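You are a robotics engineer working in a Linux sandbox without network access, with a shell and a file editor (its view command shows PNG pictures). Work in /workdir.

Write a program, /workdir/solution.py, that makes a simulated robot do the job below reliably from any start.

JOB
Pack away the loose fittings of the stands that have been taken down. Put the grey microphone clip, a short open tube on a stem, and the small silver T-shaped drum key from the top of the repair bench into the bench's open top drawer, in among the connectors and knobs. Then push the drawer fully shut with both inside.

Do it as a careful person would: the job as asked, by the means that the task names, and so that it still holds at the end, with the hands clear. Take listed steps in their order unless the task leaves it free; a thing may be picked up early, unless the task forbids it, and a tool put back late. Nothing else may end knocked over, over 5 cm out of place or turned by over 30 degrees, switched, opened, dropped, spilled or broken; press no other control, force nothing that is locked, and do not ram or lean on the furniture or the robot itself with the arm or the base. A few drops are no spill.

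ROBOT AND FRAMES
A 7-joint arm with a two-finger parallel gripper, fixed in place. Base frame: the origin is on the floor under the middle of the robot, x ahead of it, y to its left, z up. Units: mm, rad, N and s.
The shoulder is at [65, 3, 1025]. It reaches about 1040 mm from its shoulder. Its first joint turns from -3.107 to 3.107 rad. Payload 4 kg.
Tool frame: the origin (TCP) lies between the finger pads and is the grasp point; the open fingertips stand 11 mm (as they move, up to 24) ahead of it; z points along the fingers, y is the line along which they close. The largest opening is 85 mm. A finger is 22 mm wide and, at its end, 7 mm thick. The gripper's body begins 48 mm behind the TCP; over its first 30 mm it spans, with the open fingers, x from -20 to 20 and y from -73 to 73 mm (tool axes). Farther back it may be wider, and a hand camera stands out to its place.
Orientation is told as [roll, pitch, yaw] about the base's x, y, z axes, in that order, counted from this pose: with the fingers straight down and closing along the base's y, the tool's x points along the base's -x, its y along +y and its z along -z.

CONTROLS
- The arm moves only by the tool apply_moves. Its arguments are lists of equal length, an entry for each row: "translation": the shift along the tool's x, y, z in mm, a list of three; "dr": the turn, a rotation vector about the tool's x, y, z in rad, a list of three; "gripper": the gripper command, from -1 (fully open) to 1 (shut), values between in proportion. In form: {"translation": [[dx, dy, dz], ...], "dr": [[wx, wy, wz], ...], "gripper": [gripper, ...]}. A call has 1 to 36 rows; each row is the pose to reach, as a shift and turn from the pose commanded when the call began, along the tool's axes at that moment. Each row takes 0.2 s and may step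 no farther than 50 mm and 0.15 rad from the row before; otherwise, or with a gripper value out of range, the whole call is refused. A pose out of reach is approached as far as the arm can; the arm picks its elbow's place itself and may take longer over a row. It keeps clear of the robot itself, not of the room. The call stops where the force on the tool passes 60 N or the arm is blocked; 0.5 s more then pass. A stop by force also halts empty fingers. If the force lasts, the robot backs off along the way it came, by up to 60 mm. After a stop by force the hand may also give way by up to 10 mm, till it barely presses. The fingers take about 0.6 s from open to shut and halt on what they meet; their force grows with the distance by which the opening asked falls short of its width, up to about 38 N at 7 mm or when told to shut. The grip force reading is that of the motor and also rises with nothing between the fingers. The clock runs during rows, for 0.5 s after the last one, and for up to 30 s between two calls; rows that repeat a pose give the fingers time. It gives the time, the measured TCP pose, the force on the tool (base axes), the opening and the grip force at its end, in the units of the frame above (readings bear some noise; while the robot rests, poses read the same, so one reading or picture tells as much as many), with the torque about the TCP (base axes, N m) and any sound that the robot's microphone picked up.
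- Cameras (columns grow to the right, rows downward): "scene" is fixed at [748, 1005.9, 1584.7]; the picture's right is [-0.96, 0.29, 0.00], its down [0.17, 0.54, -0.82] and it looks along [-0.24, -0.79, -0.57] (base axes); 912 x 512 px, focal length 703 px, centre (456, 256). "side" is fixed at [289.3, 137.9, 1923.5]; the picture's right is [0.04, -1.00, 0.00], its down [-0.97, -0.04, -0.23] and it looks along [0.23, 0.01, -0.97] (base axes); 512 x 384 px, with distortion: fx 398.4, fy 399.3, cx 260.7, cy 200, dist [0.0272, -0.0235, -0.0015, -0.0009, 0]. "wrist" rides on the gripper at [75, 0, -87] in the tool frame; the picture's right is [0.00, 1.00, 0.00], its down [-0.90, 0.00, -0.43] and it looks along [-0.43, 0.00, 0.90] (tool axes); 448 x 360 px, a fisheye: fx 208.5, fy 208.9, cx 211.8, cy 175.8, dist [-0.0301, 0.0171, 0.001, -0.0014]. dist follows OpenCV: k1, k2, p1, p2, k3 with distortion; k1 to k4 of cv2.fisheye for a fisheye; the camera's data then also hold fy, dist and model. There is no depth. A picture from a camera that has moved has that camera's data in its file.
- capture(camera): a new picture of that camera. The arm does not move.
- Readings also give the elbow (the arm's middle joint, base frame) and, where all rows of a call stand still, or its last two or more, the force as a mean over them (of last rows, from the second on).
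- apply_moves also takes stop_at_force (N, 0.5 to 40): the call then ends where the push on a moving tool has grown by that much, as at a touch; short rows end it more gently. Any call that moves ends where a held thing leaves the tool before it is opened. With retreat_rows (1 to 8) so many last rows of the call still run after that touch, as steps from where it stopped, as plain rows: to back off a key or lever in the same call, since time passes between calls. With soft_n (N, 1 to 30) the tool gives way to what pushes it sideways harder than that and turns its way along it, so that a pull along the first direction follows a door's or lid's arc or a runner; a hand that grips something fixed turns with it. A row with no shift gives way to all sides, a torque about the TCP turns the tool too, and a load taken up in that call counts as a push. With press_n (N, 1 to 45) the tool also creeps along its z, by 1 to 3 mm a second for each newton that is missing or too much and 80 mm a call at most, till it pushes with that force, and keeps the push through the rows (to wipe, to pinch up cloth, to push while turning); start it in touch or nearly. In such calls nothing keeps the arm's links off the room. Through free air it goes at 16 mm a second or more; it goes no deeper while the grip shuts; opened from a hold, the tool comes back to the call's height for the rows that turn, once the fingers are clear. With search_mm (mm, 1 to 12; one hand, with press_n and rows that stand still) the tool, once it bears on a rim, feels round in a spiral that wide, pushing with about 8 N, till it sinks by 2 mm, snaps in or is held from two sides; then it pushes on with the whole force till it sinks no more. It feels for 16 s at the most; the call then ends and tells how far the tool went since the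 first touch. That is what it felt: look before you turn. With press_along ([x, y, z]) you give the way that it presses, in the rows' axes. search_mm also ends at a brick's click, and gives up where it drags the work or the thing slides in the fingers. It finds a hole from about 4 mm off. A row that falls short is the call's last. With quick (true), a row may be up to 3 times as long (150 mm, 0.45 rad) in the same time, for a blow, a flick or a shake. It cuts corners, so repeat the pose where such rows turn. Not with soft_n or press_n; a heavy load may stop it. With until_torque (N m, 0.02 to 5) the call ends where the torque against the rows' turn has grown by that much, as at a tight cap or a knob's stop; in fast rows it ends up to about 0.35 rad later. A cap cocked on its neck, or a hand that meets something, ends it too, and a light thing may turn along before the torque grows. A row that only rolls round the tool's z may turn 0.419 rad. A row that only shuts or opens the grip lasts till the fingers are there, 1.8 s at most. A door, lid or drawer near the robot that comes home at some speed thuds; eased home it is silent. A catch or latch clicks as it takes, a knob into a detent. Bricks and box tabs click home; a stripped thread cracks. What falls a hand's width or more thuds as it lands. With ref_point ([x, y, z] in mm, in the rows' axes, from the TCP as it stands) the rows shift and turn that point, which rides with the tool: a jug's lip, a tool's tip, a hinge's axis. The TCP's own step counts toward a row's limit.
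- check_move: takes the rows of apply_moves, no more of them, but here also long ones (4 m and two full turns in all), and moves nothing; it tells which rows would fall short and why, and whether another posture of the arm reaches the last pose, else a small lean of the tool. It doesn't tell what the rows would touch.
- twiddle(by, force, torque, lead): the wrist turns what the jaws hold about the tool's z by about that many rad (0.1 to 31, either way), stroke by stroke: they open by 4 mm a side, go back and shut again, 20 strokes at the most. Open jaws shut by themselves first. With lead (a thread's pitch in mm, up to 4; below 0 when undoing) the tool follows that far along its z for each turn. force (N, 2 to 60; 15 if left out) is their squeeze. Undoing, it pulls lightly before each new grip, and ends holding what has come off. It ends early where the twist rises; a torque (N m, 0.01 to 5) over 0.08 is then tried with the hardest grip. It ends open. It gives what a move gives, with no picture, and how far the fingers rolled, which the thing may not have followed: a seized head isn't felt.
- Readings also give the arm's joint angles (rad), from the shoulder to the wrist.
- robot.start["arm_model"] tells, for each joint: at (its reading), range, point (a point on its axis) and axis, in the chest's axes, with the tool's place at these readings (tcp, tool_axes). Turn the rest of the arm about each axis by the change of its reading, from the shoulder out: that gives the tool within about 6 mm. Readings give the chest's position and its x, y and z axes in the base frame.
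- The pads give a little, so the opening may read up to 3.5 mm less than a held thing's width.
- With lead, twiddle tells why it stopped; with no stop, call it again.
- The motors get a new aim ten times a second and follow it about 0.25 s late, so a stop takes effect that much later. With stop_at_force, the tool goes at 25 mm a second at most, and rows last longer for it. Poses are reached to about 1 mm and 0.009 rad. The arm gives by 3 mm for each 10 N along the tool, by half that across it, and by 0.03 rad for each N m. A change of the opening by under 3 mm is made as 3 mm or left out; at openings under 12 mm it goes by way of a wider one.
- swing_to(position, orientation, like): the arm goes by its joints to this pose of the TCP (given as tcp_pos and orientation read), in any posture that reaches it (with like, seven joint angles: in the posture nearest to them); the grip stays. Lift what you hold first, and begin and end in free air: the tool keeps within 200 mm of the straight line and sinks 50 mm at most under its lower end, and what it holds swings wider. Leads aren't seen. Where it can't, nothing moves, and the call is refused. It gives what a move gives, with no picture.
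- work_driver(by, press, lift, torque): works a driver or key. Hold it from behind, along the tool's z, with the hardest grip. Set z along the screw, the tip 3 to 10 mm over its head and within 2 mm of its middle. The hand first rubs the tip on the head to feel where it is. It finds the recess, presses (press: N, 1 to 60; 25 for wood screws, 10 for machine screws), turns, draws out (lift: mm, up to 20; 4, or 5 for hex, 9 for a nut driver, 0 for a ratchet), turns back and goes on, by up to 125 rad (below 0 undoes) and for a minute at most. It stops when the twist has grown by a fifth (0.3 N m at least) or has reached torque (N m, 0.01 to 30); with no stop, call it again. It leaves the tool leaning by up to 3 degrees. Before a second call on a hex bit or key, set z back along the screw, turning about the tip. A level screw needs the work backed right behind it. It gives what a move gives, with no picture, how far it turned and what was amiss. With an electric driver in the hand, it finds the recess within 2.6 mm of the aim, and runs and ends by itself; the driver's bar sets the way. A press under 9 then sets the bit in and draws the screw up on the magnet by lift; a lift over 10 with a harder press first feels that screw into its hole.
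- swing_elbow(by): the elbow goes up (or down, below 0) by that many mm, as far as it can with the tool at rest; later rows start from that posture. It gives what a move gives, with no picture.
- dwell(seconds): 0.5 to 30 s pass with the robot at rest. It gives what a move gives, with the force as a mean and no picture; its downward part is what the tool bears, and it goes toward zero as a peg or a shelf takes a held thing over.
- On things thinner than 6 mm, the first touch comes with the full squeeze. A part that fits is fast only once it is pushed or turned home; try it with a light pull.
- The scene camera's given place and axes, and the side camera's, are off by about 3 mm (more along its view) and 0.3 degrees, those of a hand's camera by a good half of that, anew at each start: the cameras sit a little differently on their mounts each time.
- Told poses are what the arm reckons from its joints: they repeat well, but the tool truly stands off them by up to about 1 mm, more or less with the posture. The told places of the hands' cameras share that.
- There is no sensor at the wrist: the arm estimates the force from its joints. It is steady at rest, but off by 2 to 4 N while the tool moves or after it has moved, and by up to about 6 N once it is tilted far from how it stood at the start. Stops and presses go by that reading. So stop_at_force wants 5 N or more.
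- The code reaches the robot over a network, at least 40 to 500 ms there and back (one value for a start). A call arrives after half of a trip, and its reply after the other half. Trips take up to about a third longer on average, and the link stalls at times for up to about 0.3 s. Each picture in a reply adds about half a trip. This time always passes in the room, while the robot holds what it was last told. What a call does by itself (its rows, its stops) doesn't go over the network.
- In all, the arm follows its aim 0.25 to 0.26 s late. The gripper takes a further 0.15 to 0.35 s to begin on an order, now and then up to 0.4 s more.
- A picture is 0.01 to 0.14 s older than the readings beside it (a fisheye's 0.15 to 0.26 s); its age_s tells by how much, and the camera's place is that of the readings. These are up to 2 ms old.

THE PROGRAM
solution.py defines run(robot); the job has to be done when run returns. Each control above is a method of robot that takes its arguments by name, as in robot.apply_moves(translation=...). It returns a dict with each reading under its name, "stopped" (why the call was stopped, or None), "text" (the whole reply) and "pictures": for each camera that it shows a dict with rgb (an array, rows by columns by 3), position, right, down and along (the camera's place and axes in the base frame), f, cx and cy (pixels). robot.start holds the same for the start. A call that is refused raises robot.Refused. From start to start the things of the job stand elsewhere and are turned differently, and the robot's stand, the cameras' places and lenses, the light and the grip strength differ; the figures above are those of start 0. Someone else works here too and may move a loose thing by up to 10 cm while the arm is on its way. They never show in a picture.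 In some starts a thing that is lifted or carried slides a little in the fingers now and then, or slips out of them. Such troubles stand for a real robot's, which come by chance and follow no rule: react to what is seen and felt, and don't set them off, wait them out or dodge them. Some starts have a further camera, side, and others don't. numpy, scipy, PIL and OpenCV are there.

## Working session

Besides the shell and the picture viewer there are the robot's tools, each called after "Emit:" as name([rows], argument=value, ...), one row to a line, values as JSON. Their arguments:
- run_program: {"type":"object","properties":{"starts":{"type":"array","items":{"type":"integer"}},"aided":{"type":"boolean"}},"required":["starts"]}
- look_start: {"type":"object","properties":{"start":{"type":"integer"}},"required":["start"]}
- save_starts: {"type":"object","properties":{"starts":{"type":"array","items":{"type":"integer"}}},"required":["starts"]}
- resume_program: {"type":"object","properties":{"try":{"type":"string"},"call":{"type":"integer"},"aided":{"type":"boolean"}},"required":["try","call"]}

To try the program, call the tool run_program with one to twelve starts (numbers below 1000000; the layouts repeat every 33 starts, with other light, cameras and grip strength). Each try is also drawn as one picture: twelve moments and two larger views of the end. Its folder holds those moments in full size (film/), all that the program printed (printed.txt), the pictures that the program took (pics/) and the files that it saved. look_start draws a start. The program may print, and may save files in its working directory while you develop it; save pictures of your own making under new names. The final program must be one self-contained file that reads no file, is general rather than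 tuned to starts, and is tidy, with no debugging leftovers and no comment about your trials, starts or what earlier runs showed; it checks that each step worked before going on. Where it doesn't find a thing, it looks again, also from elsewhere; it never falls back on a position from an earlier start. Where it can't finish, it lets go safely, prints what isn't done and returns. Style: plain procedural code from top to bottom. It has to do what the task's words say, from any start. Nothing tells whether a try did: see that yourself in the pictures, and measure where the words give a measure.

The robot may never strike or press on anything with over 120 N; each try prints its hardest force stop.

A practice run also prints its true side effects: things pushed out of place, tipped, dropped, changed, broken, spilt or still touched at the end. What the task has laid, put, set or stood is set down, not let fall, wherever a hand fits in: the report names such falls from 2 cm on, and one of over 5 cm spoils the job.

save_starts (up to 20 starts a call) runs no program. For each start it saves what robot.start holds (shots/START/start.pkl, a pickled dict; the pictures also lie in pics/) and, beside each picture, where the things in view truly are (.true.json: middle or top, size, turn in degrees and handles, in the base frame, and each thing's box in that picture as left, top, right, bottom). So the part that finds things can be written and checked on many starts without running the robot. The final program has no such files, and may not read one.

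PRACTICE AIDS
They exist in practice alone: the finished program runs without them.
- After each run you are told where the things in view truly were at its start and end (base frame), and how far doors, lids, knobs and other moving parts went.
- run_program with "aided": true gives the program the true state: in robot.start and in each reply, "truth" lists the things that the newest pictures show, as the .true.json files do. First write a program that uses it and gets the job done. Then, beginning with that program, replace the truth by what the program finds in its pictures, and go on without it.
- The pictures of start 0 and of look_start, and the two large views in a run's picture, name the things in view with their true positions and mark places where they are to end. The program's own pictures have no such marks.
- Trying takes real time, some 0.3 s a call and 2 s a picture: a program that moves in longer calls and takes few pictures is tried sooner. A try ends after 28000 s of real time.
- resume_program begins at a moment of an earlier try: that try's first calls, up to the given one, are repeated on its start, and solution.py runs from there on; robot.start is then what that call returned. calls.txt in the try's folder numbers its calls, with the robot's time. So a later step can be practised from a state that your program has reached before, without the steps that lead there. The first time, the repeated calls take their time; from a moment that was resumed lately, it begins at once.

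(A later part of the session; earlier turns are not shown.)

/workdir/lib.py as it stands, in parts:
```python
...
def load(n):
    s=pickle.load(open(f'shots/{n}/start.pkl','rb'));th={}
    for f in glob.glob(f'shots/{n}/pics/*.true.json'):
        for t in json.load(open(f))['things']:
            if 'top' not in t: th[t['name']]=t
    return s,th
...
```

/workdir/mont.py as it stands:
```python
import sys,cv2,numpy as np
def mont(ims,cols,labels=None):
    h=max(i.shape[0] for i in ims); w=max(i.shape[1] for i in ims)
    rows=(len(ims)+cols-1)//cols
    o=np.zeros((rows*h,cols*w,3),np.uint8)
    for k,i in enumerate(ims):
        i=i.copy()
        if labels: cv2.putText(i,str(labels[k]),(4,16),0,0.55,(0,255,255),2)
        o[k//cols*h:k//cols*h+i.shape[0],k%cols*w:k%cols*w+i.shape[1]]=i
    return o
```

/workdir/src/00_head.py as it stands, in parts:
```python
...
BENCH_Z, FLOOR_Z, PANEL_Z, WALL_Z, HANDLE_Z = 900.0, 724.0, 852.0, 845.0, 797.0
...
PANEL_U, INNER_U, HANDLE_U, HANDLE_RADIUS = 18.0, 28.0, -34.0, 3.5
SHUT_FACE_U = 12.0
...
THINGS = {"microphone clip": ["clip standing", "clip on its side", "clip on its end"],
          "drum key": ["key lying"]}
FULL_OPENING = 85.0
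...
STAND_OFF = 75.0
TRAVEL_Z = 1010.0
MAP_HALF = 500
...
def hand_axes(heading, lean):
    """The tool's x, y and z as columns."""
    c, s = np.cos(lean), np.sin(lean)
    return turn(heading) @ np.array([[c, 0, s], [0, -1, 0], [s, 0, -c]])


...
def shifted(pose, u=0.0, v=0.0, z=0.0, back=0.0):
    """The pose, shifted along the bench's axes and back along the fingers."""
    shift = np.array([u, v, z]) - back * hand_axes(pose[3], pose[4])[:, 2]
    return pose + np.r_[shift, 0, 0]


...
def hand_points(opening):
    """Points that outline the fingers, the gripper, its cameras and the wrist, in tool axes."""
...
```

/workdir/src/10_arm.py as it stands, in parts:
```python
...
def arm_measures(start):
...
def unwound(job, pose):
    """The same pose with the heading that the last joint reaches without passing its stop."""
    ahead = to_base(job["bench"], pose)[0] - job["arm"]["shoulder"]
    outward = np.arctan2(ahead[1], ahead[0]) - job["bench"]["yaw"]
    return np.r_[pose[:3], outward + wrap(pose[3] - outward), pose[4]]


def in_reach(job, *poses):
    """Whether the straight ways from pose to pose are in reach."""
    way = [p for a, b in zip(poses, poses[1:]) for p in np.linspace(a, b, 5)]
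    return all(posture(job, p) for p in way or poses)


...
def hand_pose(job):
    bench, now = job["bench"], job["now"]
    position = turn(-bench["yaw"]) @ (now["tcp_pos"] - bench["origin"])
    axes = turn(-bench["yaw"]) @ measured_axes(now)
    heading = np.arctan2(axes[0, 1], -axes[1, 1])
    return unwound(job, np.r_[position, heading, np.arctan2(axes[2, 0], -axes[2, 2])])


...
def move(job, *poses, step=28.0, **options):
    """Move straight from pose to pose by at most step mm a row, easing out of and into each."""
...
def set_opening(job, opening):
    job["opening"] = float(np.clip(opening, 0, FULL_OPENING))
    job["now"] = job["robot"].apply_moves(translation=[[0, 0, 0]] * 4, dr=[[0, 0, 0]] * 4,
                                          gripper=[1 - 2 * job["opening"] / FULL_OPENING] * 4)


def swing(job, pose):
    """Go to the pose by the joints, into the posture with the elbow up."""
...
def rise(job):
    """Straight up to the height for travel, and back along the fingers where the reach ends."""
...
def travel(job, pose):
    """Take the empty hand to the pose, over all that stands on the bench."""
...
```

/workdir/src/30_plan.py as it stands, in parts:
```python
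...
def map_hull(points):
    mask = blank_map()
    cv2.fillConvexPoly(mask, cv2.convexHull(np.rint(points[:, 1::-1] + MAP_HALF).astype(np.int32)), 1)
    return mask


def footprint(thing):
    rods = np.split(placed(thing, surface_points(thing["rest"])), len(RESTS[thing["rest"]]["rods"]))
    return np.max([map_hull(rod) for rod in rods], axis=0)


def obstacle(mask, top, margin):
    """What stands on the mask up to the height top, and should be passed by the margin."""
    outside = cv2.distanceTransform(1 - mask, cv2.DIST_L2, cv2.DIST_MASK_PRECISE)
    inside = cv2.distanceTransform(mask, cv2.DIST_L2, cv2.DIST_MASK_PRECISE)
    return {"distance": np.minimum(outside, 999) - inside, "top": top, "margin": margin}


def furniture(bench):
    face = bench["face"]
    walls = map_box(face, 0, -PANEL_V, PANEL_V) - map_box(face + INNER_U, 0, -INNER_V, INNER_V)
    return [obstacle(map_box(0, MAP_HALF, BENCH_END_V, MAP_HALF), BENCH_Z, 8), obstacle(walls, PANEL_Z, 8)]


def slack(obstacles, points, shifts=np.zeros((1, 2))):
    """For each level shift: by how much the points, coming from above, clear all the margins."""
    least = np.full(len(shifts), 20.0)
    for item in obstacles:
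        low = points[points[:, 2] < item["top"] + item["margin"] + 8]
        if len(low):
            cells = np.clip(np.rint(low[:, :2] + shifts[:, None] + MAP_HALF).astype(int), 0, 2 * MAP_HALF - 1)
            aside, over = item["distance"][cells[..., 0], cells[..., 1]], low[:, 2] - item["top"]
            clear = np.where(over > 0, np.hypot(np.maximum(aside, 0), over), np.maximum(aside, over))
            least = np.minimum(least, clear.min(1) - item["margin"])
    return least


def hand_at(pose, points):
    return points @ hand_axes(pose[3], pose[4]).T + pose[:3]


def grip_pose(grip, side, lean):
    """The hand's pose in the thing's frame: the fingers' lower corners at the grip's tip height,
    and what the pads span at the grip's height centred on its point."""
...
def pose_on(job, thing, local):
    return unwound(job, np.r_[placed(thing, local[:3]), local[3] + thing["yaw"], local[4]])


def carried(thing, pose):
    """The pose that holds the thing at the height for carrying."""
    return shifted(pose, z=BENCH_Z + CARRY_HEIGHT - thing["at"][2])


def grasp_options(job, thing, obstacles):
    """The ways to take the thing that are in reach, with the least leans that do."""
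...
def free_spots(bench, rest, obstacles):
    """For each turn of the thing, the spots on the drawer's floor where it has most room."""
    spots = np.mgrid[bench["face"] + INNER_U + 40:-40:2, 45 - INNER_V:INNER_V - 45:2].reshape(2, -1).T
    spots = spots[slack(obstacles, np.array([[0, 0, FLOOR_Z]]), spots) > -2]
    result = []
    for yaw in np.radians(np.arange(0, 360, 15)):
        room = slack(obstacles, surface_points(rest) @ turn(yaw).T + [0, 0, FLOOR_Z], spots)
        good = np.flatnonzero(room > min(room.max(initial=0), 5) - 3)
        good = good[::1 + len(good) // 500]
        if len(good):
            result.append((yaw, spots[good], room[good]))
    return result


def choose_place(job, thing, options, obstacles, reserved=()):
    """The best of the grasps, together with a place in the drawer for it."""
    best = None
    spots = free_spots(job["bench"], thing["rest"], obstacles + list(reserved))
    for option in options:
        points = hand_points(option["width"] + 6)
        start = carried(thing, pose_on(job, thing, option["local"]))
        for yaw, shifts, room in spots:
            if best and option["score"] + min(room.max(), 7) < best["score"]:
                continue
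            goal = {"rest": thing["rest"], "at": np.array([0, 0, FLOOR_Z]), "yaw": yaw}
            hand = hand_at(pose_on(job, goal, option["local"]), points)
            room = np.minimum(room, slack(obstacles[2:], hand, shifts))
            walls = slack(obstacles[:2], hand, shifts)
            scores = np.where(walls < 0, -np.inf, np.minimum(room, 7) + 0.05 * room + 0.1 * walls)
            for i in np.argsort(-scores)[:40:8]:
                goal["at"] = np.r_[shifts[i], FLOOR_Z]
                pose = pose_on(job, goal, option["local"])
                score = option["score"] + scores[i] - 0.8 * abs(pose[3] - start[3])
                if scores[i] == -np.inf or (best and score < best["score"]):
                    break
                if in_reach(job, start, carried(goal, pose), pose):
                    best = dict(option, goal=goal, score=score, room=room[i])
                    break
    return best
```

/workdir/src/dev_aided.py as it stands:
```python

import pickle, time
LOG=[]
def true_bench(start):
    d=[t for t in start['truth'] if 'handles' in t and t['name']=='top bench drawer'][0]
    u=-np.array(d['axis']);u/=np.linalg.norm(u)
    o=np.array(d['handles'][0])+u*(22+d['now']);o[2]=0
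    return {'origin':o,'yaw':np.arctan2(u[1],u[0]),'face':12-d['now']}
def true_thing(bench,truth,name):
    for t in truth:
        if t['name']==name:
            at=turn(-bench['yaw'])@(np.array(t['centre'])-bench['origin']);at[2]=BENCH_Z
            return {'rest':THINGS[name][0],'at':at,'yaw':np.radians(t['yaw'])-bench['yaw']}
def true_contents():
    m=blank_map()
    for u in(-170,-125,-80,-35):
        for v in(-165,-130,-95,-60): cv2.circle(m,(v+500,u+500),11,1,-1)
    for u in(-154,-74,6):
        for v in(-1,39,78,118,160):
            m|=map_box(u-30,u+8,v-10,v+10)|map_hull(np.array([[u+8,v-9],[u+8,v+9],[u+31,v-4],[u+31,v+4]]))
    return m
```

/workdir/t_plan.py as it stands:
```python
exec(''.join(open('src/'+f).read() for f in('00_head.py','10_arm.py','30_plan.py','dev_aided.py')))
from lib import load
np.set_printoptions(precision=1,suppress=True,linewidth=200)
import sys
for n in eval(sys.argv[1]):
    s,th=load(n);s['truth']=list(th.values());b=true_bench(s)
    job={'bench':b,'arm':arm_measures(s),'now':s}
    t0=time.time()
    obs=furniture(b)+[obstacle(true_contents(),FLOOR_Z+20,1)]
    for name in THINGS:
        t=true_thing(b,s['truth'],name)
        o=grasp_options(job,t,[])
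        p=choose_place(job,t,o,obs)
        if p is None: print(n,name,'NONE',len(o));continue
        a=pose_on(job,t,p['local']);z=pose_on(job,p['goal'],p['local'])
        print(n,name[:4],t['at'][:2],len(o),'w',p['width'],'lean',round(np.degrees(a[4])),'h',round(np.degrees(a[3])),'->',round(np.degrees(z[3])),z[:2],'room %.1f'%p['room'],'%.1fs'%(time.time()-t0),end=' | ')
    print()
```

```bash
cd /workdir; python3 - <<'E'
s=open('src/30_plan.py').read()
a=s.index('def slack(');b=s.index('def hand_at(')
s=s[:a]+'''def slack(obstacles, points, shifts=np.zeros((1, 2))):
    """For each level shift: by how much the points, coming from above, clear all the margins."""
    least = np.full(len(shifts), 20.0)
    points = points[np.argsort(points[:, 2])]
    cells = np.clip(np.rint(points[:, :2]) + MAP_HALF, 0, 2 * MAP_HALF - 1).astype(np.int32) @ [2 * MAP_HALF, 1]
    cells, lowest = np.unique(cells, return_index=True)
    steps = np.rint(shifts).astype(np.int32) @ [2 * MAP_HALF, 1]
    for item in obstacles:
        over = (points[lowest, 2] - item["top"]).astype(np.float32)
        low = over < item["margin"] + 8
        if low.any():
            aside, over = item["distance"].take(cells[low] + steps[:, None], mode="clip"), over[low]
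            apart = np.sqrt(np.maximum(aside, 0) ** 2 + np.maximum(over, 0) ** 2)
            clear = apart + np.minimum(np.maximum(aside, over), 0)
            least = np.minimum(least, clear.min(1) - item["margin"])
    return least


'''+s[b:]
s=s.replace("np.array([[0, 0, FLOOR_Z]]), spots) > -2]","np.array([[0, 0, FLOOR_Z]]), spots) > 2]")
s=s.replace('''    spots = np.mgrid[bench["face"] + INNER_U''','''    spots = np.mgrid[round(bench["face"]) + INNER_U''')
s=s.replace("obstacles + list(reserved))","obstacles[2:] + list(reserved))")
open('src/30_plan.py','w').write(s)
E
timeout 500 python3 -u t_plan.py 'range(33)'
```

```text
0 micr [  73. -173.] 4 w 32 lean 10 h 43 -> 90 [-116.   -30.2] room 11.2 0.2s | 0 drum [ 53. -25.] 10 w 10 lean 18 h 82 -> 150 [-110.3  -30.8] room 4.4 0.5s | 
1 micr [  35. -159.] 8 w 32 lean 0 h -112 -> -120 [-112.  -33.] room 7.3 0.2s | 1 drum [227.  12.] 4 w 42 lean 31 h 28 -> 90 [-102.   -35.2] room 3.0 0.5s | 
2 micr [  31. -243.] 6 w 32 lean 0 h -12 -> -90 [-110.  -31.] room 10.1 0.2s | 2 drum [32. 76.] 15 w 10 lean 0 h -87 -> -30 [-112.6  -29.5] room 4.7 0.8s | 
3 micr [ 114. -142.] 6 w 32 lean 0 h -62 -> 90 [-110.  -31.] room 10.1 0.2s | 3 drum [231. -24.] 4 w 42 lean 25 h 22 -> 75 [-92.1 -28.4] room 3.5 0.6s | 
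4 micr [  26. -181.] 7 w 32 lean 0 h 33 -> 90 [-110.  -31.] room 10.1 0.2s | 4 drum [34. 20.] 11 w 10 lean 0 h 57 -> -30 [-112.6  -29.5] room 4.7 0.5s | 
5 micr [  88. -121.] 4 w 32 lean 10 h -45 -> -90 [-102.   -33.8] room 12.6 0.1s | 5 drum [201. -18.] 4 w 42 lean 25 h 21 -> -90 [-100.   -26.2] room 3.1 0.4s | 
6 micr [ 132. -239.] 8 w 32 lean 0 h 183 -> 90 [-110.  -31.] room 10.1 0.3s | 6 drum [244.  -9.] 10 w 10 lean 18 h 78 -> 120 [-98.6 -43. ] room 3.5 0.8s | 
7 micr [189. -53.] 2 w 32 lean 18 h 3 -> -90 [-102.   -32.6] room 12.6 0.2s | 7 drum [61.  0.] 16 w 42 lean 0 h 10 -> -90 [-102.  -31.] room 5.1 0.7s | 
8 micr [232. -63.] 4 w 32 lean 25 h -23 -> 90 [-106.   -36.5] room 12.2 0.2s | 8 drum [  32. -170.] 20 w 10 lean 0 h -15 -> -30 [-112.6  -29.5] room 4.7 0.5s | 
9 micr [  39. -240.] 8 w 32 lean 0 h 144 -> 90 [-110.  -31.] room 10.1 0.2s | 9 drum [  79. -160.] 13 w 10 lean 0 h 42 -> -30 [-112.6  -29.5] room 4.7 0.5s | 
10 micr [ 61.8 -42.4] 4 w 32 lean 10 h -22 -> -90 [-102.   -33.8] room 12.6 0.1s | 10 drum [30.6 26.9] 15 w 10 lean 0 h -102 -> -30 [-112.6  -29.5] room 4.7 0.5s | 
11 micr [  32. -120.] 6 w 32 lean 0 h 108 -> 90 [-110.  -31.] room 10.1 0.1s | 11 drum [24. 48.] 10 w 10 lean 0 h 23 -> -30 [-112.6  -29.5] room 4.7 0.4s | 
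12 micr [47. 55.] 4 w 32 lean 10 h 16 -> 90 [-116.   -30.2] room 11.2 0.1s | 12 drum [185.  -9.] 4 w 42 lean 31 h -6 -> 75 [-92.4 -29.7] room 3.5 0.4s | 
13 micr [ 122. -188.] 6 w 32 lean 0 h 66 -> 90 [-110.  -31.] room 10.1 0.1s | 13 drum [ 25. -66.] 14 w 42 lean 0 h -53 -> -90 [-102.  -31.] room 5.1 0.5s | 
14 micr [  62. -235.] 7 w 32 lean 0 h -22 -> 90 [-110.  -31.] room 10.1 0.1s | 14 drum [205. -11.] 6 w 10 lean 18 h 16 -> 120 [-98.6 -43. ] room 3.5 0.5s | 
15 micr [246. -26.] 4 w 32 lean 25 h -5 -> -60 [-105.7  -40. ] room 6.6 0.1s | 15 drum [  74. -129.] 14 w 42 lean 0 h 150 -> 90 [-102.  -31.] room 5.1 0.5s | 
16 micr [  49. -214.] 6 w 32 lean 0 h 106 -> 90 [-110.  -31.] room 10.1 0.1s | 16 drum [243. -41.] 4 w 42 lean 31 h 43 -> -90 [-100.   -24.8] room 3.1 0.4s | 
17 micr [ 112. -199.] 4 w 32 lean 10 h -16 -> 90 [-116.   -30.2] room 11.2 0.1s | 17 drum [ 23. -19.] 13 w 10 lean 0 h -16 -> -30 [-112.6  -29.5] room 4.7 0.4s | 
18 micr [18. 93.] 6 w 32 lean 0 h -109 -> -135 [-108.  -39.] room 6.6 0.2s | 18 drum [197. -35.] 4 w 10 lean 10 h 8 -> -30 [-116.   -27.6] room 4.7 0.4s | 
19 micr [ 41. -32.] 5 w 32 lean 0 h 32 -> -90 [-110.  -31.] room 10.1 0.1s | 19 drum [194. -49.] 4 w 42 lean 18 h 36 -> -90 [-102.  -27.] room 4.1 0.4s | 
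20 micr [178. -37.] 2 w 40 lean 18 h 4 -> -105 [-107.5  -31. ] room 11.7 0.1s | 20 drum [58. 79.] 10 w 42 lean 10 h 46 -> 90 [-102.   -32.5] room 5.1 0.4s | 
21 micr [  80. -171.] 6 w 32 lean 0 h -31 -> 90 [-110.  -31.] room 10.1 0.1s | 21 drum [ 34. -66.] 20 w 10 lean 0 h -108 -> -30 [-112.6  -29.5] room 4.7 0.5s | 
22 micr [178. -29.] 2 w 40 lean 25 h 3 -> -105 [-107.2  -30. ] room 11.7 0.1s | 22 drum [40. 21.] 10 w 46 lean 10 h 19 -> 0 [-105.4  -49. ] room 4.0 0.4s | 
23 micr [  19. -155.] 8 w 32 lean 0 h 46 -> 90 [-110.  -31.] room 10.1 0.2s | 23 drum [50. 86.] 10 w 10 lean 10 h -21 -> -30 [-116.   -27.6] room 4.7 0.5s | 
24 micr [  32. -111.] 6 w 32 lean 0 h 4 -> 90 [-110.  -31.] room 10.1 0.2s | 24 drum [248. -15.] 6 w 10 lean 25 h 25 -> 120 [-116.2  -28.5] room 3.0 0.5s | 
25 micr [  41. -199.] 6 w 32 lean 0 h -68 -> 90 [-110.  -31.] room 10.1 0.1s | 25 drum [50. -2.] 10 w 10 lean 0 h 31 -> 0 [-121.  -27.] room 4.0 0.4s | 
26 micr [ 105. -237.] 2 w 32 lean 10 h -2 -> -90 [-102.   -33.8] room 12.6 0.1s | 26 drum [ 55. -14.] 16 w 42 lean 0 h -8 -> -90 [-102.  -31.] room 5.1 0.4s | 
27 micr [  36. -243.] 6 w 32 lean 0 h 86 -> 90 [-110.  -31.] room 10.1 0.1s | 27 drum [187. -43.] 6 w 10 lean 25 h 23 -> 120 [-116.2  -28.5] room 3.0 0.5s | 
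28 micr [ 105. -129.] 4 w 32 lean 25 h 64 -> 90 [-106.   -36.5] room 12.2 0.1s | 28 drum [65. 75.] 9 w 10 lean 18 h 52 -> 150 [-110.3  -30.8] room 4.4 0.4s | 
29 micr [  35.6 -133.6] 8 w 32 lean 0 h 2 -> 90 [-110.  -31.] room 10.1 0.2s | 29 drum [229.3 -17.7] 10 w 10 lean 0 h 43 -> 0 [-121.  -27.] room 4.0 0.4s | 
30 micr [ 110. -190.] 2 w 32 lean 10 h 10 -> 90 [-116.   -30.2] room 11.2 0.1s | 30 drum [ 35. -66.] 16 w 42 lean 0 h 7 -> -90 [-102.  -31.] room 5.1 0.4s | 
31 micr [  92. -122.] 4 w 32 lean 10 h 28 -> 90 [-116.   -30.2] room 11.2 0.2s | 31 drum [204. -33.] 7 w 10 lean 25 h 51 -> 0 [-80.7 -31. ] room 2.0 0.6s | 
32 micr [201. -30.] 2 w 32 lean 25 h 12 -> 90 [-106.   -36.5] room 12.2 0.1s | 32 drum [  47. -112.] 18 w 42 lean 0 h 32 -> -90 [-102.  -31.] room 5.1 0.4s | 
```

```bash
cd /workdir; cat > src/dev_run1.py <<'E'

def snap(job,tag,cam='wrist'):
    r=job['robot'].capture(camera=cam)
    LOG.append({'tag':tag,'cam':cam,'pic':r['pictures'][cam],'truth':r.get('truth'),'now':{k:v for k,v in job['now'].items() if k not in('pictures','truth','arm_model')},'bench':dict(job['bench'])})
    return r
def say(job,tag):
    n=job['now'];p=hand_pose(job)
    extra=[l for l in n['text'].split('\n') if l.split(':')[0] not in('t','tcp_pos','orientation','contact_force','mean force','wrist_torque','width','grasp_force','joint angles','elbow','chest position','chest axes') and not l.startswith('joints allow')]
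    print('%-10s t%.1f'%(tag,n['t']),np.round(p[:3],1),np.round(np.degrees(p[3:])),'F',n['contact_force'],'w',n['width'],'g',n['grasp_force'],'q',np.round(n['joint angles'],1),extra)
def run(robot):
    np.set_printoptions(precision=1,suppress=True,linewidth=200)
    s=robot.start;b=true_bench(s)
    job={'robot':robot,'now':s,'bench':b,'arm':arm_measures(s),'opening':FULL_OPENING}
    survey=unwound(job,np.array([30,-70,1090,0,np.radians(28)]))
    view=unwound(job,np.array([-190,-30,905,0,np.radians(20)]))
    swing(job,survey);say(job,'survey');truth=snap(job,'survey')['truth']+s['truth']
    travel(job,view);say(job,'view');snap(job,'drawer')
    obs=furniture(b)+[obstacle(true_contents(),FLOOR_Z+20,1)]
    k=true_thing(b,truth,'drum key');kp=choose_place(job,k,grasp_options(job,k,[]),obs)
    h=hand_at(pose_on(job,kp['goal'],kp['local']),hand_points(kp['width']+6))
    reserved=[obstacle(map_hull(h[h[:,2]<FLOOR_Z+75])|footprint(kp['goal']),2000,15)]
    for name in THINGS:
        for attempt in range(3):
            t=true_thing(b,truth,name)
            p=choose_place(job,t,grasp_options(job,t,[]),obs,reserved)
            if p is None: print('no plan');break
            print(name,t,p)
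            g=pose_on(job,t,p['local'])
            job['opening']=FULL_OPENING
            travel(job,shifted(g,back=STAND_OFF));say(job,'standoff')
            truth=snap(job,'standoff '+name)['truth']+truth
            t2=true_thing(b,truth,name)
            if np.linalg.norm(t2['at']-t['at'])>3: print('MOVED',t2);continue
            job['opening']=p['opening']
            move(job,shifted(g,back=25));say(job,'near')
            move(job,shifted(g,back=4),step=6,stop_at_force=9);say(job,'nearer')
            move(job,g,step=2,stop_at_force=9);say(job,'down')
            truth=snap(job,'grasp '+name)['truth']+truth
            t2=true_thing(b,truth,name)
            if np.linalg.norm(t2['at']-t['at'])>3: print('MOVED',t2);move(job,shifted(g,back=STAND_OFF));continue
            set_opening(job,0);say(job,'shut')
            move(job,carried(t,g),step=15);say(job,'lift')
            print([x for x in snap(job,'lift '+name)['truth'] if x['name']==name])
            z=pose_on(job,p['goal'],p['local'])
            ok=move(job,carried(p['goal'],z),shifted(z,z=35));say(job,'hover')
            truth=snap(job,'hover '+name)['truth']+truth
            print([x for x in truth if x['name']==name][:1])
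            if not ok or job['now']['width']<5: print('LOST');snap(job,'lost','scene');break
            ok=move(job,shifted(z,z=8),step=5,stop_at_force=7);say(job,'low')
            if ok: move(job,shifted(z,z=-3),step=1.2,stop_at_force=6);say(job,'touch')
            print('aim',z)
            set_opening(job,p['width']+6);say(job,'open')
            move(job,shifted(hand_pose(job),z=40),step=10)
            print([x for x in snap(job,'placed '+name)['truth'] if x['name']==name])
            obs=obs+[obstacle(footprint(p['goal']),FLOOR_Z+(62 if 'clip' in name else 10),4)];reserved=[]
            break
        rise(job);job['opening']=FULL_OPENING
        travel(job,view);snap(job,'drawer after '+name)
        if 'clip' in name: travel(job,survey);truth=snap(job,'survey2')['truth']+truth
    rise(job)
    job['opening']=0
    for lean in np.radians([35,30,25,20]):
        c=np.array([b['face']+HANDLE_U,0,HANDLE_Z])-hand_axes(0,lean)@[11+HANDLE_RADIUS,0,8]
        a=unwound(job,np.r_[c,0,lean]);e=shifted(a,u=SHUT_FACE_U-b['face']+8)
        if in_reach(job,shifted(a,u=-20,z=TRAVEL_Z-a[2]),shifted(a,u=-20),e): break
    else: print('no push');return
    travel(job,shifted(a,u=-20));say(job,'push0');snap(job,'push0')
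    for d in (10,60,120,180,230):
        ok=move(job,shifted(a,u=d),step=5,stop_at_force=30);say(job,'push')
    move(job,e,step=2,stop_at_force=20);say(job,'pushend');print('aim',shifted(e,u=-8))
    move(job,shifted(hand_pose(job),u=-40));snap(job,'shut')
    rise(job);snap(job,'end')
    pickle.dump(LOG,open('log.pkl','wb'))
E
cat src/00_head.py src/10_arm.py src/30_plan.py src/dev_aided.py src/dev_run1.py > solution.py
```

```text
(no output)
```

Emit:
run_program(starts=[0,1], aided=true)

```text
start 0: the program ran to its end; ended at 119 s after 62 calls; force stops 0; side effects: none; picture: runs/006_start0/film.png
truly, at the start (base frame, mm): microphone clip middle [743.0, 107.0, 931.0], turned -47.0 degrees; top bench drawer top [700.0, 280.0, 724.0], turned -90.0 degrees; drum key middle [723.0, 255.0, 905.0], turned -98.0 degrees; top bench drawer middle [633.0, 280.0, 758.0], slid to 250.0 (shut 0.0, open 400.0)
truly, at the end (base frame, mm): microphone clip middle [801.0, 420.0, 755.0], turned 0.0 degrees; drum key middle [809.0, 249.0, 729.0], turned -30.0 degrees; top bench drawer middle [883.0, 280.0, 758.0], slid to -0.0 (shut 0.0, open 400.0); ceramic fuse middle [786.0, 289.0, 903.0], turned 90.0 degrees; ceramic fuse middle [785.0, 234.0, 903.0], turned -79.0 degrees; ceramic fuse middle [795.0, 255.0, 903.0], turned 76.0 degrees; ceramic fuse middle [796.0, 202.0, 903.0], turned -89.0 degrees; fuse checker power button middle [808.0, 400.0, 927.0], slid to -0.0 (shut 0.0, open 2.0); fuse checker middle [840.0, 380.0, 914.0], turned -90.0 degrees; pliers middle [732.0, 500.0, 908.0], turned -100.0 degrees; cable connector middle [766.0, 278.0, 733.0], turned 6.0 degrees; spare knob middle [750.0, 220.0, 733.0], turned 102.0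 degrees; cable connector middle [766.0, 318.0, 733.0], turned 6.0 degrees; cable connector middle [766.0, 358.0, 733.0], turned 7.0 degrees; spare knob middle [750.0, 185.0, 733.0], turned 35.0 degrees; bench rag middle [869.0, 119.0, 902.0], its own corners [[823.0, 67.0, 901.0], [827.0, 65.0, 902.0], [828.0, 68.0, 903.0], [824.0, 69.0, 905.0]], 27% lying open
truly, parts that move: top bench drawer slides from 0 (shut) to 400 (open) mm: 250 at the start, -0 to 250 on the way, -0 at the end; fuse checker power button slides from 0 (shut) to 2 (open) mm: -0 at the start, -0 to -0 on the way, -0 at the end; label printer power button slides from 0 (shut) to 2 (open) mm: -0 at the start, -0 to -0 on the way, -0 at the end; label printer print button slides from 0 (shut) to 2 (open) mm: -0 at the start, -0 to -0 on the way, -0 at the end
 1.5  1.1] []
near       t57.4 [ 52.4 -32.  951.7] [82. 18.] F [2.7, -0.3, 0.4] w 34.4 g 0.0 q [ 0.1  1.  -0.6  0.6  0.2  1.4  1.1] []
nearer     t59.1 [ 52.5 -25.8 931.4] [82. 18.] F [2.3, -0.4, 1.0] w 34.4 g 0.1 q [ 0.1  1.1 -0.6  0.6  0.2  1.4  1. ] []
down       t60.5 [ 53.1 -24.4 928.3] [82. 18.] F [3.7, 0.6, 0.4] w 34.4 g 0.0 q [ 0.1  1.1 -0.6  0.6  0.2  1.4  1. ] []
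shut       t62.5 [ 53.  -24.4 928.2] [82. 18.] F [3.5, 0.6, 0.3] w 9.5 g 38.1 q [ 0.1  1.1 -0.6  0.6  0.2  1.4  1. ] []
lift       t64.1 [ 53.6 -24.8 968.5] [82. 18.] F [2.0, 1.1, 0.2] w 9.5 g 38.0 q [ 0.1  1.1 -0.6  0.5  0.2  1.5  1.1] []
[{'name': 'drum key', 'centre': [723.0, 255.0, 945.0], 'size': [46.0, 42.0, 10.0], 'yaw': -98.0, 'tilt': 2, 'foot_top_z': [940.0, 951.0]}]
hover      t68.6 [-109.8  -31.1  786.7] [150.  18.] F [1.9, 1.6, 0.2] w 9.5 g 37.6 q [ 0.   1.1 -0.7  1.1  0.4  1.2  2. ] []
[{'name': 'drum key', 'centre': [560.0, 249.0, 764.0], 'size': [46.0, 42.0, 10.0], 'yaw': -30.0, 'tilt': 1, 'foot_top_z': [759.0, 770.0]}]
low        t70.6 [-110.3  -31.3  759.7] [150.  18.] F [2.2, -0.5, 0.8] w 9.5 g 37.7 q [ 0.   1.2 -0.7  1.1  0.4  1.2  2. ] []
touch      t73.4 [-109.3  -30.1  751.4] [150.  18.] F [1.4, 0.6, 5.9] w 9.5 g 37.7 q [ 0.   1.2 -0.7  1.1  0.4  1.2  2. ] []
aim [-110.3  -30.8  751.7    2.6    0.3]
open       t75.0 [-110.1  -30.5  750.8] [150.  18.] F [1.7, 0.4, 4.9] w 16.5 g 0.0 q [ 0.   1.2 -0.7  1.1  0.4  1.2  2. ] []
[{'name': 'drum key', 'centre': [559.0, 249.0, 729.0], 'size': [46.0, 42.0, 10.0], 'yaw': -30.0, 'tilt': 7, 'foot_top_z': [722.0, 736.0]}]
push0      t95.4 [-308.5    0.3  799. ] [ 0. 25.] F [2.3, 0.4, -1.2] w 0.0 g 29.4 q [ 1.3  0.6  0.3  2.3  1.2  0.2 -2.1] []
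push       t97.6 [-279.4   -0.5  797. ] [ 0. 25.] F [-1.8, 0.4, -0.7] w 0.0 g 28.1 q [ 1.1  0.6  0.3  2.2  1.1  0.2 -2. ] []
push       t100.6 [-227.9   -0.4  797.6] [-0. 25.] F [-1.3, -0.5, -0.6] w 0.0 g 28.6 q [ 1.   0.6  0.2  2.1  1.   0.3 -1.8] []
push       t104.0 [-168.2    0.   798.6] [-0. 25.] F [1.4, -0.5, -1.5] w 0.0 g 29.5 q [ 0.8  0.7  0.1  2.   1.   0.3 -1.6] []
push       t107.3 [-108.8    0.1  799.3] [-0. 25.] F [-2.0, 0.1, -0.9] w 0.0 g 28.2 q [ 0.6  0.7 -0.1  1.8  0.9  0.4 -1.4] []
push       t110.3 [-58.4   0.8 798.3] [ 0. 25.] F [-1.0, 0.5, -0.2] w 0.0 g 28.2 q [ 0.5  0.8 -0.2  1.6  0.8  0.5 -1.3] []
pushend    t114.1 [-36.7   0.7 794.9] [ 0. 24.] F [-9.9, -0.5, -1.2] w 0.0 g 27.7 q [ 0.4  0.9 -0.2  1.5  0.8  0.5 -1.2] ['heard: click']
aim [-38.5   0.  798.1   0.    0.4]

start 1: the program ran to its end; ended at 125 s after 60 calls; force stops 0; side effects: none; picture: runs/006_start1/film.png
truly, at the start (base frame, mm): microphone clip middle [605.0, 171.0, 931.0], turned 158.0 degrees; top bench drawer top [600.0, 330.0, 724.0], turned -90.0 degrees; drum key middle [797.0, 342.0, 905.0], turned 28.0 degrees; top bench drawer middle [533.0, 330.0, 758.0], slid to 250.0 (shut 0.0, open 400.0); spare knob middle [400.0, 165.0, 732.0], turned 125.0 degrees; spare knob middle [400.0, 200.0, 732.0], turned -113.0 degrees; spare knob middle [445.0, 165.0, 732.0], turned -175.0 degrees; spare knob middle [400.0, 235.0, 732.0], turned 35.0 degrees; spare knob middle [445.0, 200.0, 732.0], turned -28.0 degrees; spare knob middle [445.0, 235.0, 732.0], turned 179.0 degrees; ceramic fuse middle [696.0, 252.0, 903.0], turned -89.0 degrees; spare knob middle [400.0, 270.0, 732.0], turned 102.0 degrees; ceramic fuse middle [685.0, 284.0, 903.0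], turned -79.0 degrees; spare knob middle [490.0, 165.0, 732.0], turned 97.0 degrees; spare knob middle [490.0, 200.0, 732.0], turned 179.0 degrees; spare knob middle [445.0, 270.0, 732.0], turned -159.0 degrees
truly, at the end (base frame, mm): microphone clip middle [700.0, 469.0, 755.0], turned 165.0 degrees; drum key middle [717.0, 281.0, 729.0], turned 91.0 degrees; top bench drawer middle [783.0, 330.0, 758.0], slid to -0.0 (shut 0.0, open 400.0); ceramic fuse middle [686.0, 339.0, 903.0], turned 90.0 degrees; ceramic fuse middle [685.0, 284.0, 903.0], turned -79.0 degrees; ceramic fuse middle [695.0, 305.0, 903.0], turned 76.0 degrees; ceramic fuse middle [696.0, 252.0, 903.0], turned -89.0 degrees; fuse checker power button middle [707.0, 451.0, 927.0], slid to -0.0 (shut 0.0, open 2.0); fuse checker middle [739.0, 431.0, 914.0], turned -89.0 degrees; pliers middle [632.0, 550.0, 908.0], turned -100.0 degrees; cable connector middle [666.0, 328.0, 733.0], turned 6.0 degrees; spare knob middle [650.0, 270.0, 733.0], turned 102.0 degrees; cable connector middle [666.0, 368.0, 733.0], turned 6.0 degrees; cable connector middle [666.0, 408.0, 733.0], turned 7.0 degrees; spare knob middle [650.0, 235.0, 733.0], turned 35.0 degrees; bench rag middle [769.0, 169.0, 902.0], its own corners [[723.0, 117.0, 901.0], [727.0, 115.0, 902.0], [728.0, 118.0, 903.0], [724.0, 119.0, 905.0]], 27% lying open
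truly, parts that move: top bench drawer slides from 0 (shut) to 400 (open) mm: 250 at the start, -0 to 250 on the way, -0 at the end; fuse checker power button slides from 0 (shut) to 2 (open) mm: -0 at the start, -0 to -0 on the way, -0 at the end; label printer power button slides from 0 (shut) to 2 (open) mm: -0 at the start, -0 to -0 on the way, -0 at the end; label printer print button slides from 0 (shut) to 2 (open) mm: -0 at the start, -0 to -0 on the way, -0 at the end; label printer lid turns from 0 (shut) to 100 (open) degrees: -0 at the start, -0 to -0 on the way, -0 at the end; valve tester power switch turns from 0 (shut) to 24 (open) degrees: -0 at the start, -0 to -0 on the way, -0 at the end
] [28. 31.] F [-1.8, -2.3, -1.3] w 66.0 g 0.0 q [ 0.4  1.  -0.2  0.7  0.1  0.9  0. ] []
down       t64.7 [239.5  18.6 925.6] [28. 31.] F [-0.4, -0.5, -0.1] w 66.3 g 0.1 q [ 0.4  1.  -0.2  0.7  0.1  0.9  0. ] []
shut       t66.9 [239.5  18.6 925.7] [28. 31.] F [-0.7, -0.4, -0.1] w 42.2 g 31.0 q [ 0.4  1.  -0.2  0.7  0.1  0.9  0. ] []
lift       t68.5 [238.7  18.6 968. ] [28. 31.] F [-0.5, 0.2, -2.1] w 42.2 g 31.0 q [ 0.4  1.  -0.2  0.6  0.1  1.   0. ] []
[{'name': 'drum key', 'centre': [796.0, 342.0, 947.0], 'size': [46.0, 42.0, 10.0], 'yaw': 29.0, 'tilt': 0, 'foot_top_z': [942.0, 952.0]}]
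hover      t74.0 [-105.2  -35.8  785.3] [90. 31.] F [-0.8, -1.4, -1.4] w 42.2 g 30.7 q [-0.2  0.9 -0.7  1.9  0.1  0.3  1.2] []
[{'name': 'drum key', 'centre': [465.0, 281.0, 764.0], 'size': [46.0, 42.0, 10.0], 'yaw': 91.0, 'tilt': 1, 'foot_top_z': [759.0, 770.0]}]
low        t76.4 [-103.3  -34.9  757.9] [90. 31.] F [-1.0, -3.2, -1.7] w 42.2 g 31.5 q [-0.1  1.  -0.7  1.9  0.1  0.2  1.2] []
touch      t79.7 [-103.6  -34.9  749.8] [90. 31.] F [0.3, -3.2, 0.2] w 42.2 g 30.5 q [-0.1  1.  -0.7  1.9  0.1  0.2  1.2] ["stopped in row 11: the force on the tool changed by as much as was asked; the commanded pose now lies on the row's line, as far along as the tool got"]
aim [-104.   -35.2  749.8    1.6    0.5]
open       t81.6 [-103.5  -34.8  749.8] [90. 31.] F [0.4, -3.2, -0.4] w 47.9 g 0.0 q [-0.1  1.  -0.7  1.9  0.1  0.2  1.2] []
[{'name': 'drum key', 'centre': [467.0, 281.0, 729.0], 'size': [46.0, 42.0, 10.0], 'yaw': 91.0, 'tilt': 7, 'foot_top_z': [722.0, 736.0]}]
push0      t100.6 [-307.7    0.4  794.5] [-0. 35.] F [-1.0, -0.1, 0.8] w 0.0 g 22.0 q [ 1.7  0.7  0.3  2.2  1.2  0.4 -2.6] []
push       t103.2 [-280.     0.2  794.3] [-0. 35.] F [-5.3, -0.7, -0.6] w 0.0 g 20.9 q [ 1.7  0.7  0.4  2.2  1.2  0.4 -2.6] []
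push       t106.3 [-227.9    0.3  794.9] [ 0. 35.] F [-4.2, -0.4, -1.0] w 0.0 g 20.4 q [ 1.6  0.7  0.5  2.2  1.4  0.3 -2.6] []
push       t109.8 [-168.1    0.1  795.8] [ 0. 35.] F [-4.3, -0.1, -1.5] w 0.0 g 20.9 q [ 1.4  0.7  0.5  2.1  1.4  0.2 -2.4] []
push       t113.3 [-108.6   -0.2  795.6] [-0. 35.] F [-4.4, -0.8, -0.3] w 0.0 g 21.0 q [ 1.3  0.8  0.5  2.   1.4  0.2 -2.3] []
push       t116.4 [-58.7  -0.1 795.7] [-0. 35.] F [-3.8, 1.6, -0.5] w 0.0 g 20.8 q [ 1.1  0.8  0.4  1.9  1.3  0.2 -2.1] []
pushend    t120.3 [-37.1   0.9 792.9] [ 0. 35.] F [-13.4, -1.3, -0.8] w 0.0 g 20.6 q [ 1.   0.8  0.3  1.9  1.2  0.3 -2. ] ['heard: click']
aim [-38.5   0.  795.2  -0.    0.6]
```

```bash
cd /workdir; head -32 runs/006_start0/printed.txt | cut -c1-230; cat > showlog.py <<'E'
from lib import *
import sys
L=pickle.load(open(sys.argv[1]+'/log.pkl','rb'))
sel=eval(sys.argv[2]) if len(sys.argv)>2 else range(len(L))
ims=[cv2.resize(np.clip(L[i]['pic']['rgb'][...,::-1]*1.25,0,255).astype(np.uint8),(448,360)) for i in sel]
cv2.imwrite('v/a.png',mont(ims,4,['%d %s'%(i,L[i]['tag']) for i in sel]))
E
python3 showlog.py runs/006_start1 'range(16)'
```

```text
survey     t9.1 [  29.9  -70.  1089.6] [ 0. 28.] F [-0.3, 1.5, 2.6] w 85.1 g 0.0 q [ 0.4  0.6  0.   1.1  0.2  1.1 -0.5] []
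view       t12.2 [-190.8  -29.5  906.1] [ 0. 20.] F [1.5, 0.2, 1.3] w 85.1 g 0.0 q [ 0.7  0.4  0.   1.9  0.4  0.6 -0.9] []
microphone clip {'rest': 'clip standing', 'at': array([  73., -173.,  900.]), 'yaw': np.float64(-0.8203047484373349)} {'local': array([-0. , -1.2, 52.1,  1.6,  0.2]), 'width': 32, 'opening': 56, 'score': np.float64(13.805586296259
standoff   t17.4 [  62.5 -182.  1025.4] [43. 10.] F [0.9, 0.8, 0.7] w 85.1 g 0.0 q [-0.   0.9 -0.4  0.6  0.2  1.5  0.5] []
MOVED {'rest': 'clip standing', 'at': array([ 85., -81., 900.]), 'yaw': np.float64(-0.6806784082777885)}
microphone clip {'rest': 'clip standing', 'at': array([ 85., -81., 900.]), 'yaw': np.float64(-0.6806784082777885)} {'local': array([-0. , -2.4, 52.8,  1.6,  0.3]), 'width': 32, 'opening': 56, 'score': np.float64(13.373084261471881
standoff   t19.4 [  69.2 -101.3 1024.4] [51. 18.] F [3.6, 0.5, 0.5] w 85.1 g 0.0 q [ 0.   0.9 -0.5  0.7  0.2  1.4  0.6] []
near       t20.9 [ 78.2 -88.6 976.9] [51. 18.] F [2.5, 0.4, 0.3] w 56.0 g 0.1 q [ 0.   0.9 -0.5  0.7  0.2  1.3  0.6] []
nearer     t22.5 [ 83.3 -84.1 956.4] [51. 18.] F [0.8, 0.0, 1.3] w 56.0 g 0.1 q [ 0.   1.  -0.5  0.8  0.2  1.2  0.6] []
down       t23.9 [ 83.3 -82.9 952.4] [51. 18.] F [2.6, -1.5, 1.2] w 56.0 g 0.1 q [ 0.   0.9 -0.5  0.8  0.2  1.2  0.6] []
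shut       t26.1 [ 83.3 -83.1 952.9] [51. 18.] F [1.8, -1.5, 0.8] w 32.5 g 37.2 q [ 0.   0.9 -0.5  0.8  0.2  1.2  0.6] []
lift       t27.4 [ 83.7 -82.5 994.3] [51. 18.] F [2.5, 0.7, 0.5] w 32.5 g 37.8 q [ 0.1  0.9 -0.5  0.6  0.2  1.3  0.6] []
[{'name': 'microphone clip', 'centre': [755.0, 200.0, 972.0], 'size': [32.0, 40.0, 62.0], 'yaw': -38.0, 'tilt': 0, 'foot_top_z': [941.0, 1003.0]}]
hover      t32.1 [-118.1  136.   811.6] [90. 18.] F [3.6, -0.1, -0.7] w 32.5 g 38.0 q [ 0.3  1.  -0.6  1.3  0.3  0.8  0.8] []
[{'name': 'microphone clip', 'centre': [551.0, 419.0, 790.0], 'size': [32.0, 40.0, 62.0], 'yaw': 1.0, 'tilt': 1, 'foot_top_z': [759.0, 821.0]}]
low        t34.2 [-118.   136.8  784.7] [90. 18.] F [2.0, -1.2, 0.0] w 32.5 g 37.0 q [ 0.3  1.  -0.6  1.3  0.3  0.8  0.8] []
touch      t36.9 [-118.1  136.9  776.6] [90. 18.] F [1.2, 0.7, 4.6] w 32.5 g 38.1 q [ 0.3  1.  -0.6  1.3  0.3  0.7  0.8] []
aim [-118.   136.6  776.8    1.6    0.3]
open       t38.5 [-118.3  136.5  773.9] [90. 18.] F [4.9, -0.1, 0.7] w 38.1 g 0.1 q [ 0.3  1.  -0.6  1.3  0.3  0.7  0.8] []
[{'name': 'microphone clip', 'centre': [551.0, 420.0, 755.0], 'size': [32.0, 40.0, 62.0], 'yaw': 0.0, 'tilt': 0, 'foot_top_z': [724.0, 785.0]}]
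drum key {'rest': 'key lying', 'at': array([ 53., -25., 900.]), 'yaw': np.float64(-1.710422666954443)} {'local': array([-0.4, -0. , 27.7,  3.1,  0.3]), 'width': 10, 'opening': 34, 'score': np.float64(9.677276919084207), 'goal': {'
standoff   t55.7 [ 49.6 -47.8 998.7] [82. 18.] F [3.8, -0.2, -0.5] w 85.1 g 0.0 q [ 0.1  1.  -0.6  0.5  0.2  1.5  1.1] []
near       t57.4 [ 52.4 -32.  951.7] [82. 18.] F [2.7, -0.3, 0.4] w 34.4 g 0.0 q [ 0.1  1.  -0.6  0.6  0.2  1.4  1.1] []
nearer     t59.1 [ 52.5 -25.8 931.4] [82. 18.] F [2.3, -0.4, 1.0] w 34.4 g 0.1 q [ 0.1  1.1 -0.6  0.6  0.2  1.4  1. ] []
down       t60.5 [ 53.1 -24.4 928.3] [82. 18.] F [3.7, 0.6, 0.4] w 34.4 g 0.0 q [ 0.1  1.1 -0.6  0.6  0.2  1.4  1. ] []
shut       t62.5 [ 53.  -24.4 928.2] [82. 18.] F [3.5, 0.6, 0.3] w 9.5 g 38.1 q [ 0.1  1.1 -0.6  0.6  0.2  1.4  1. ] []
lift       t64.1 [ 53.6 -24.8 968.5] [82. 18.] F [2.0, 1.1, 0.2] w 9.5 g 38.0 q [ 0.1  1.1 -0.6  0.5  0.2  1.5  1.1] []
[{'name': 'drum key', 'centre': [723.0, 255.0, 945.0], 'size': [46.0, 42.0, 10.0], 'yaw': -98.0, 'tilt': 2, 'foot_top_z': [940.0, 951.0]}]
hover      t68.6 [-109.8  -31.1  786.7] [150.  18.] F [1.9, 1.6, 0.2] w 9.5 g 37.6 q [ 0.   1.1 -0.7  1.1  0.4  1.2  2. ] []
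[{'name': 'drum key', 'centre': [560.0, 249.0, 764.0], 'size': [46.0, 42.0, 10.0], 'yaw': -30.0, 'tilt': 1, 'foot_top_z': [759.0, 770.0]}]
low        t70.6 [-110.3  -31.3  759.7] [150.  18.] F [2.2, -0.5, 0.8] w 9.5 g 37.7 q [ 0.   1.2 -0.7  1.1  0.4  1.2  2. ] []
touch      t73.4 [-109.3  -30.1  751.4] [150.  18.] F [1.4, 0.6, 5.9] w 9.5 g 37.7 q [ 0.   1.2 -0.7  1.1  0.4  1.2  2. ] []
```

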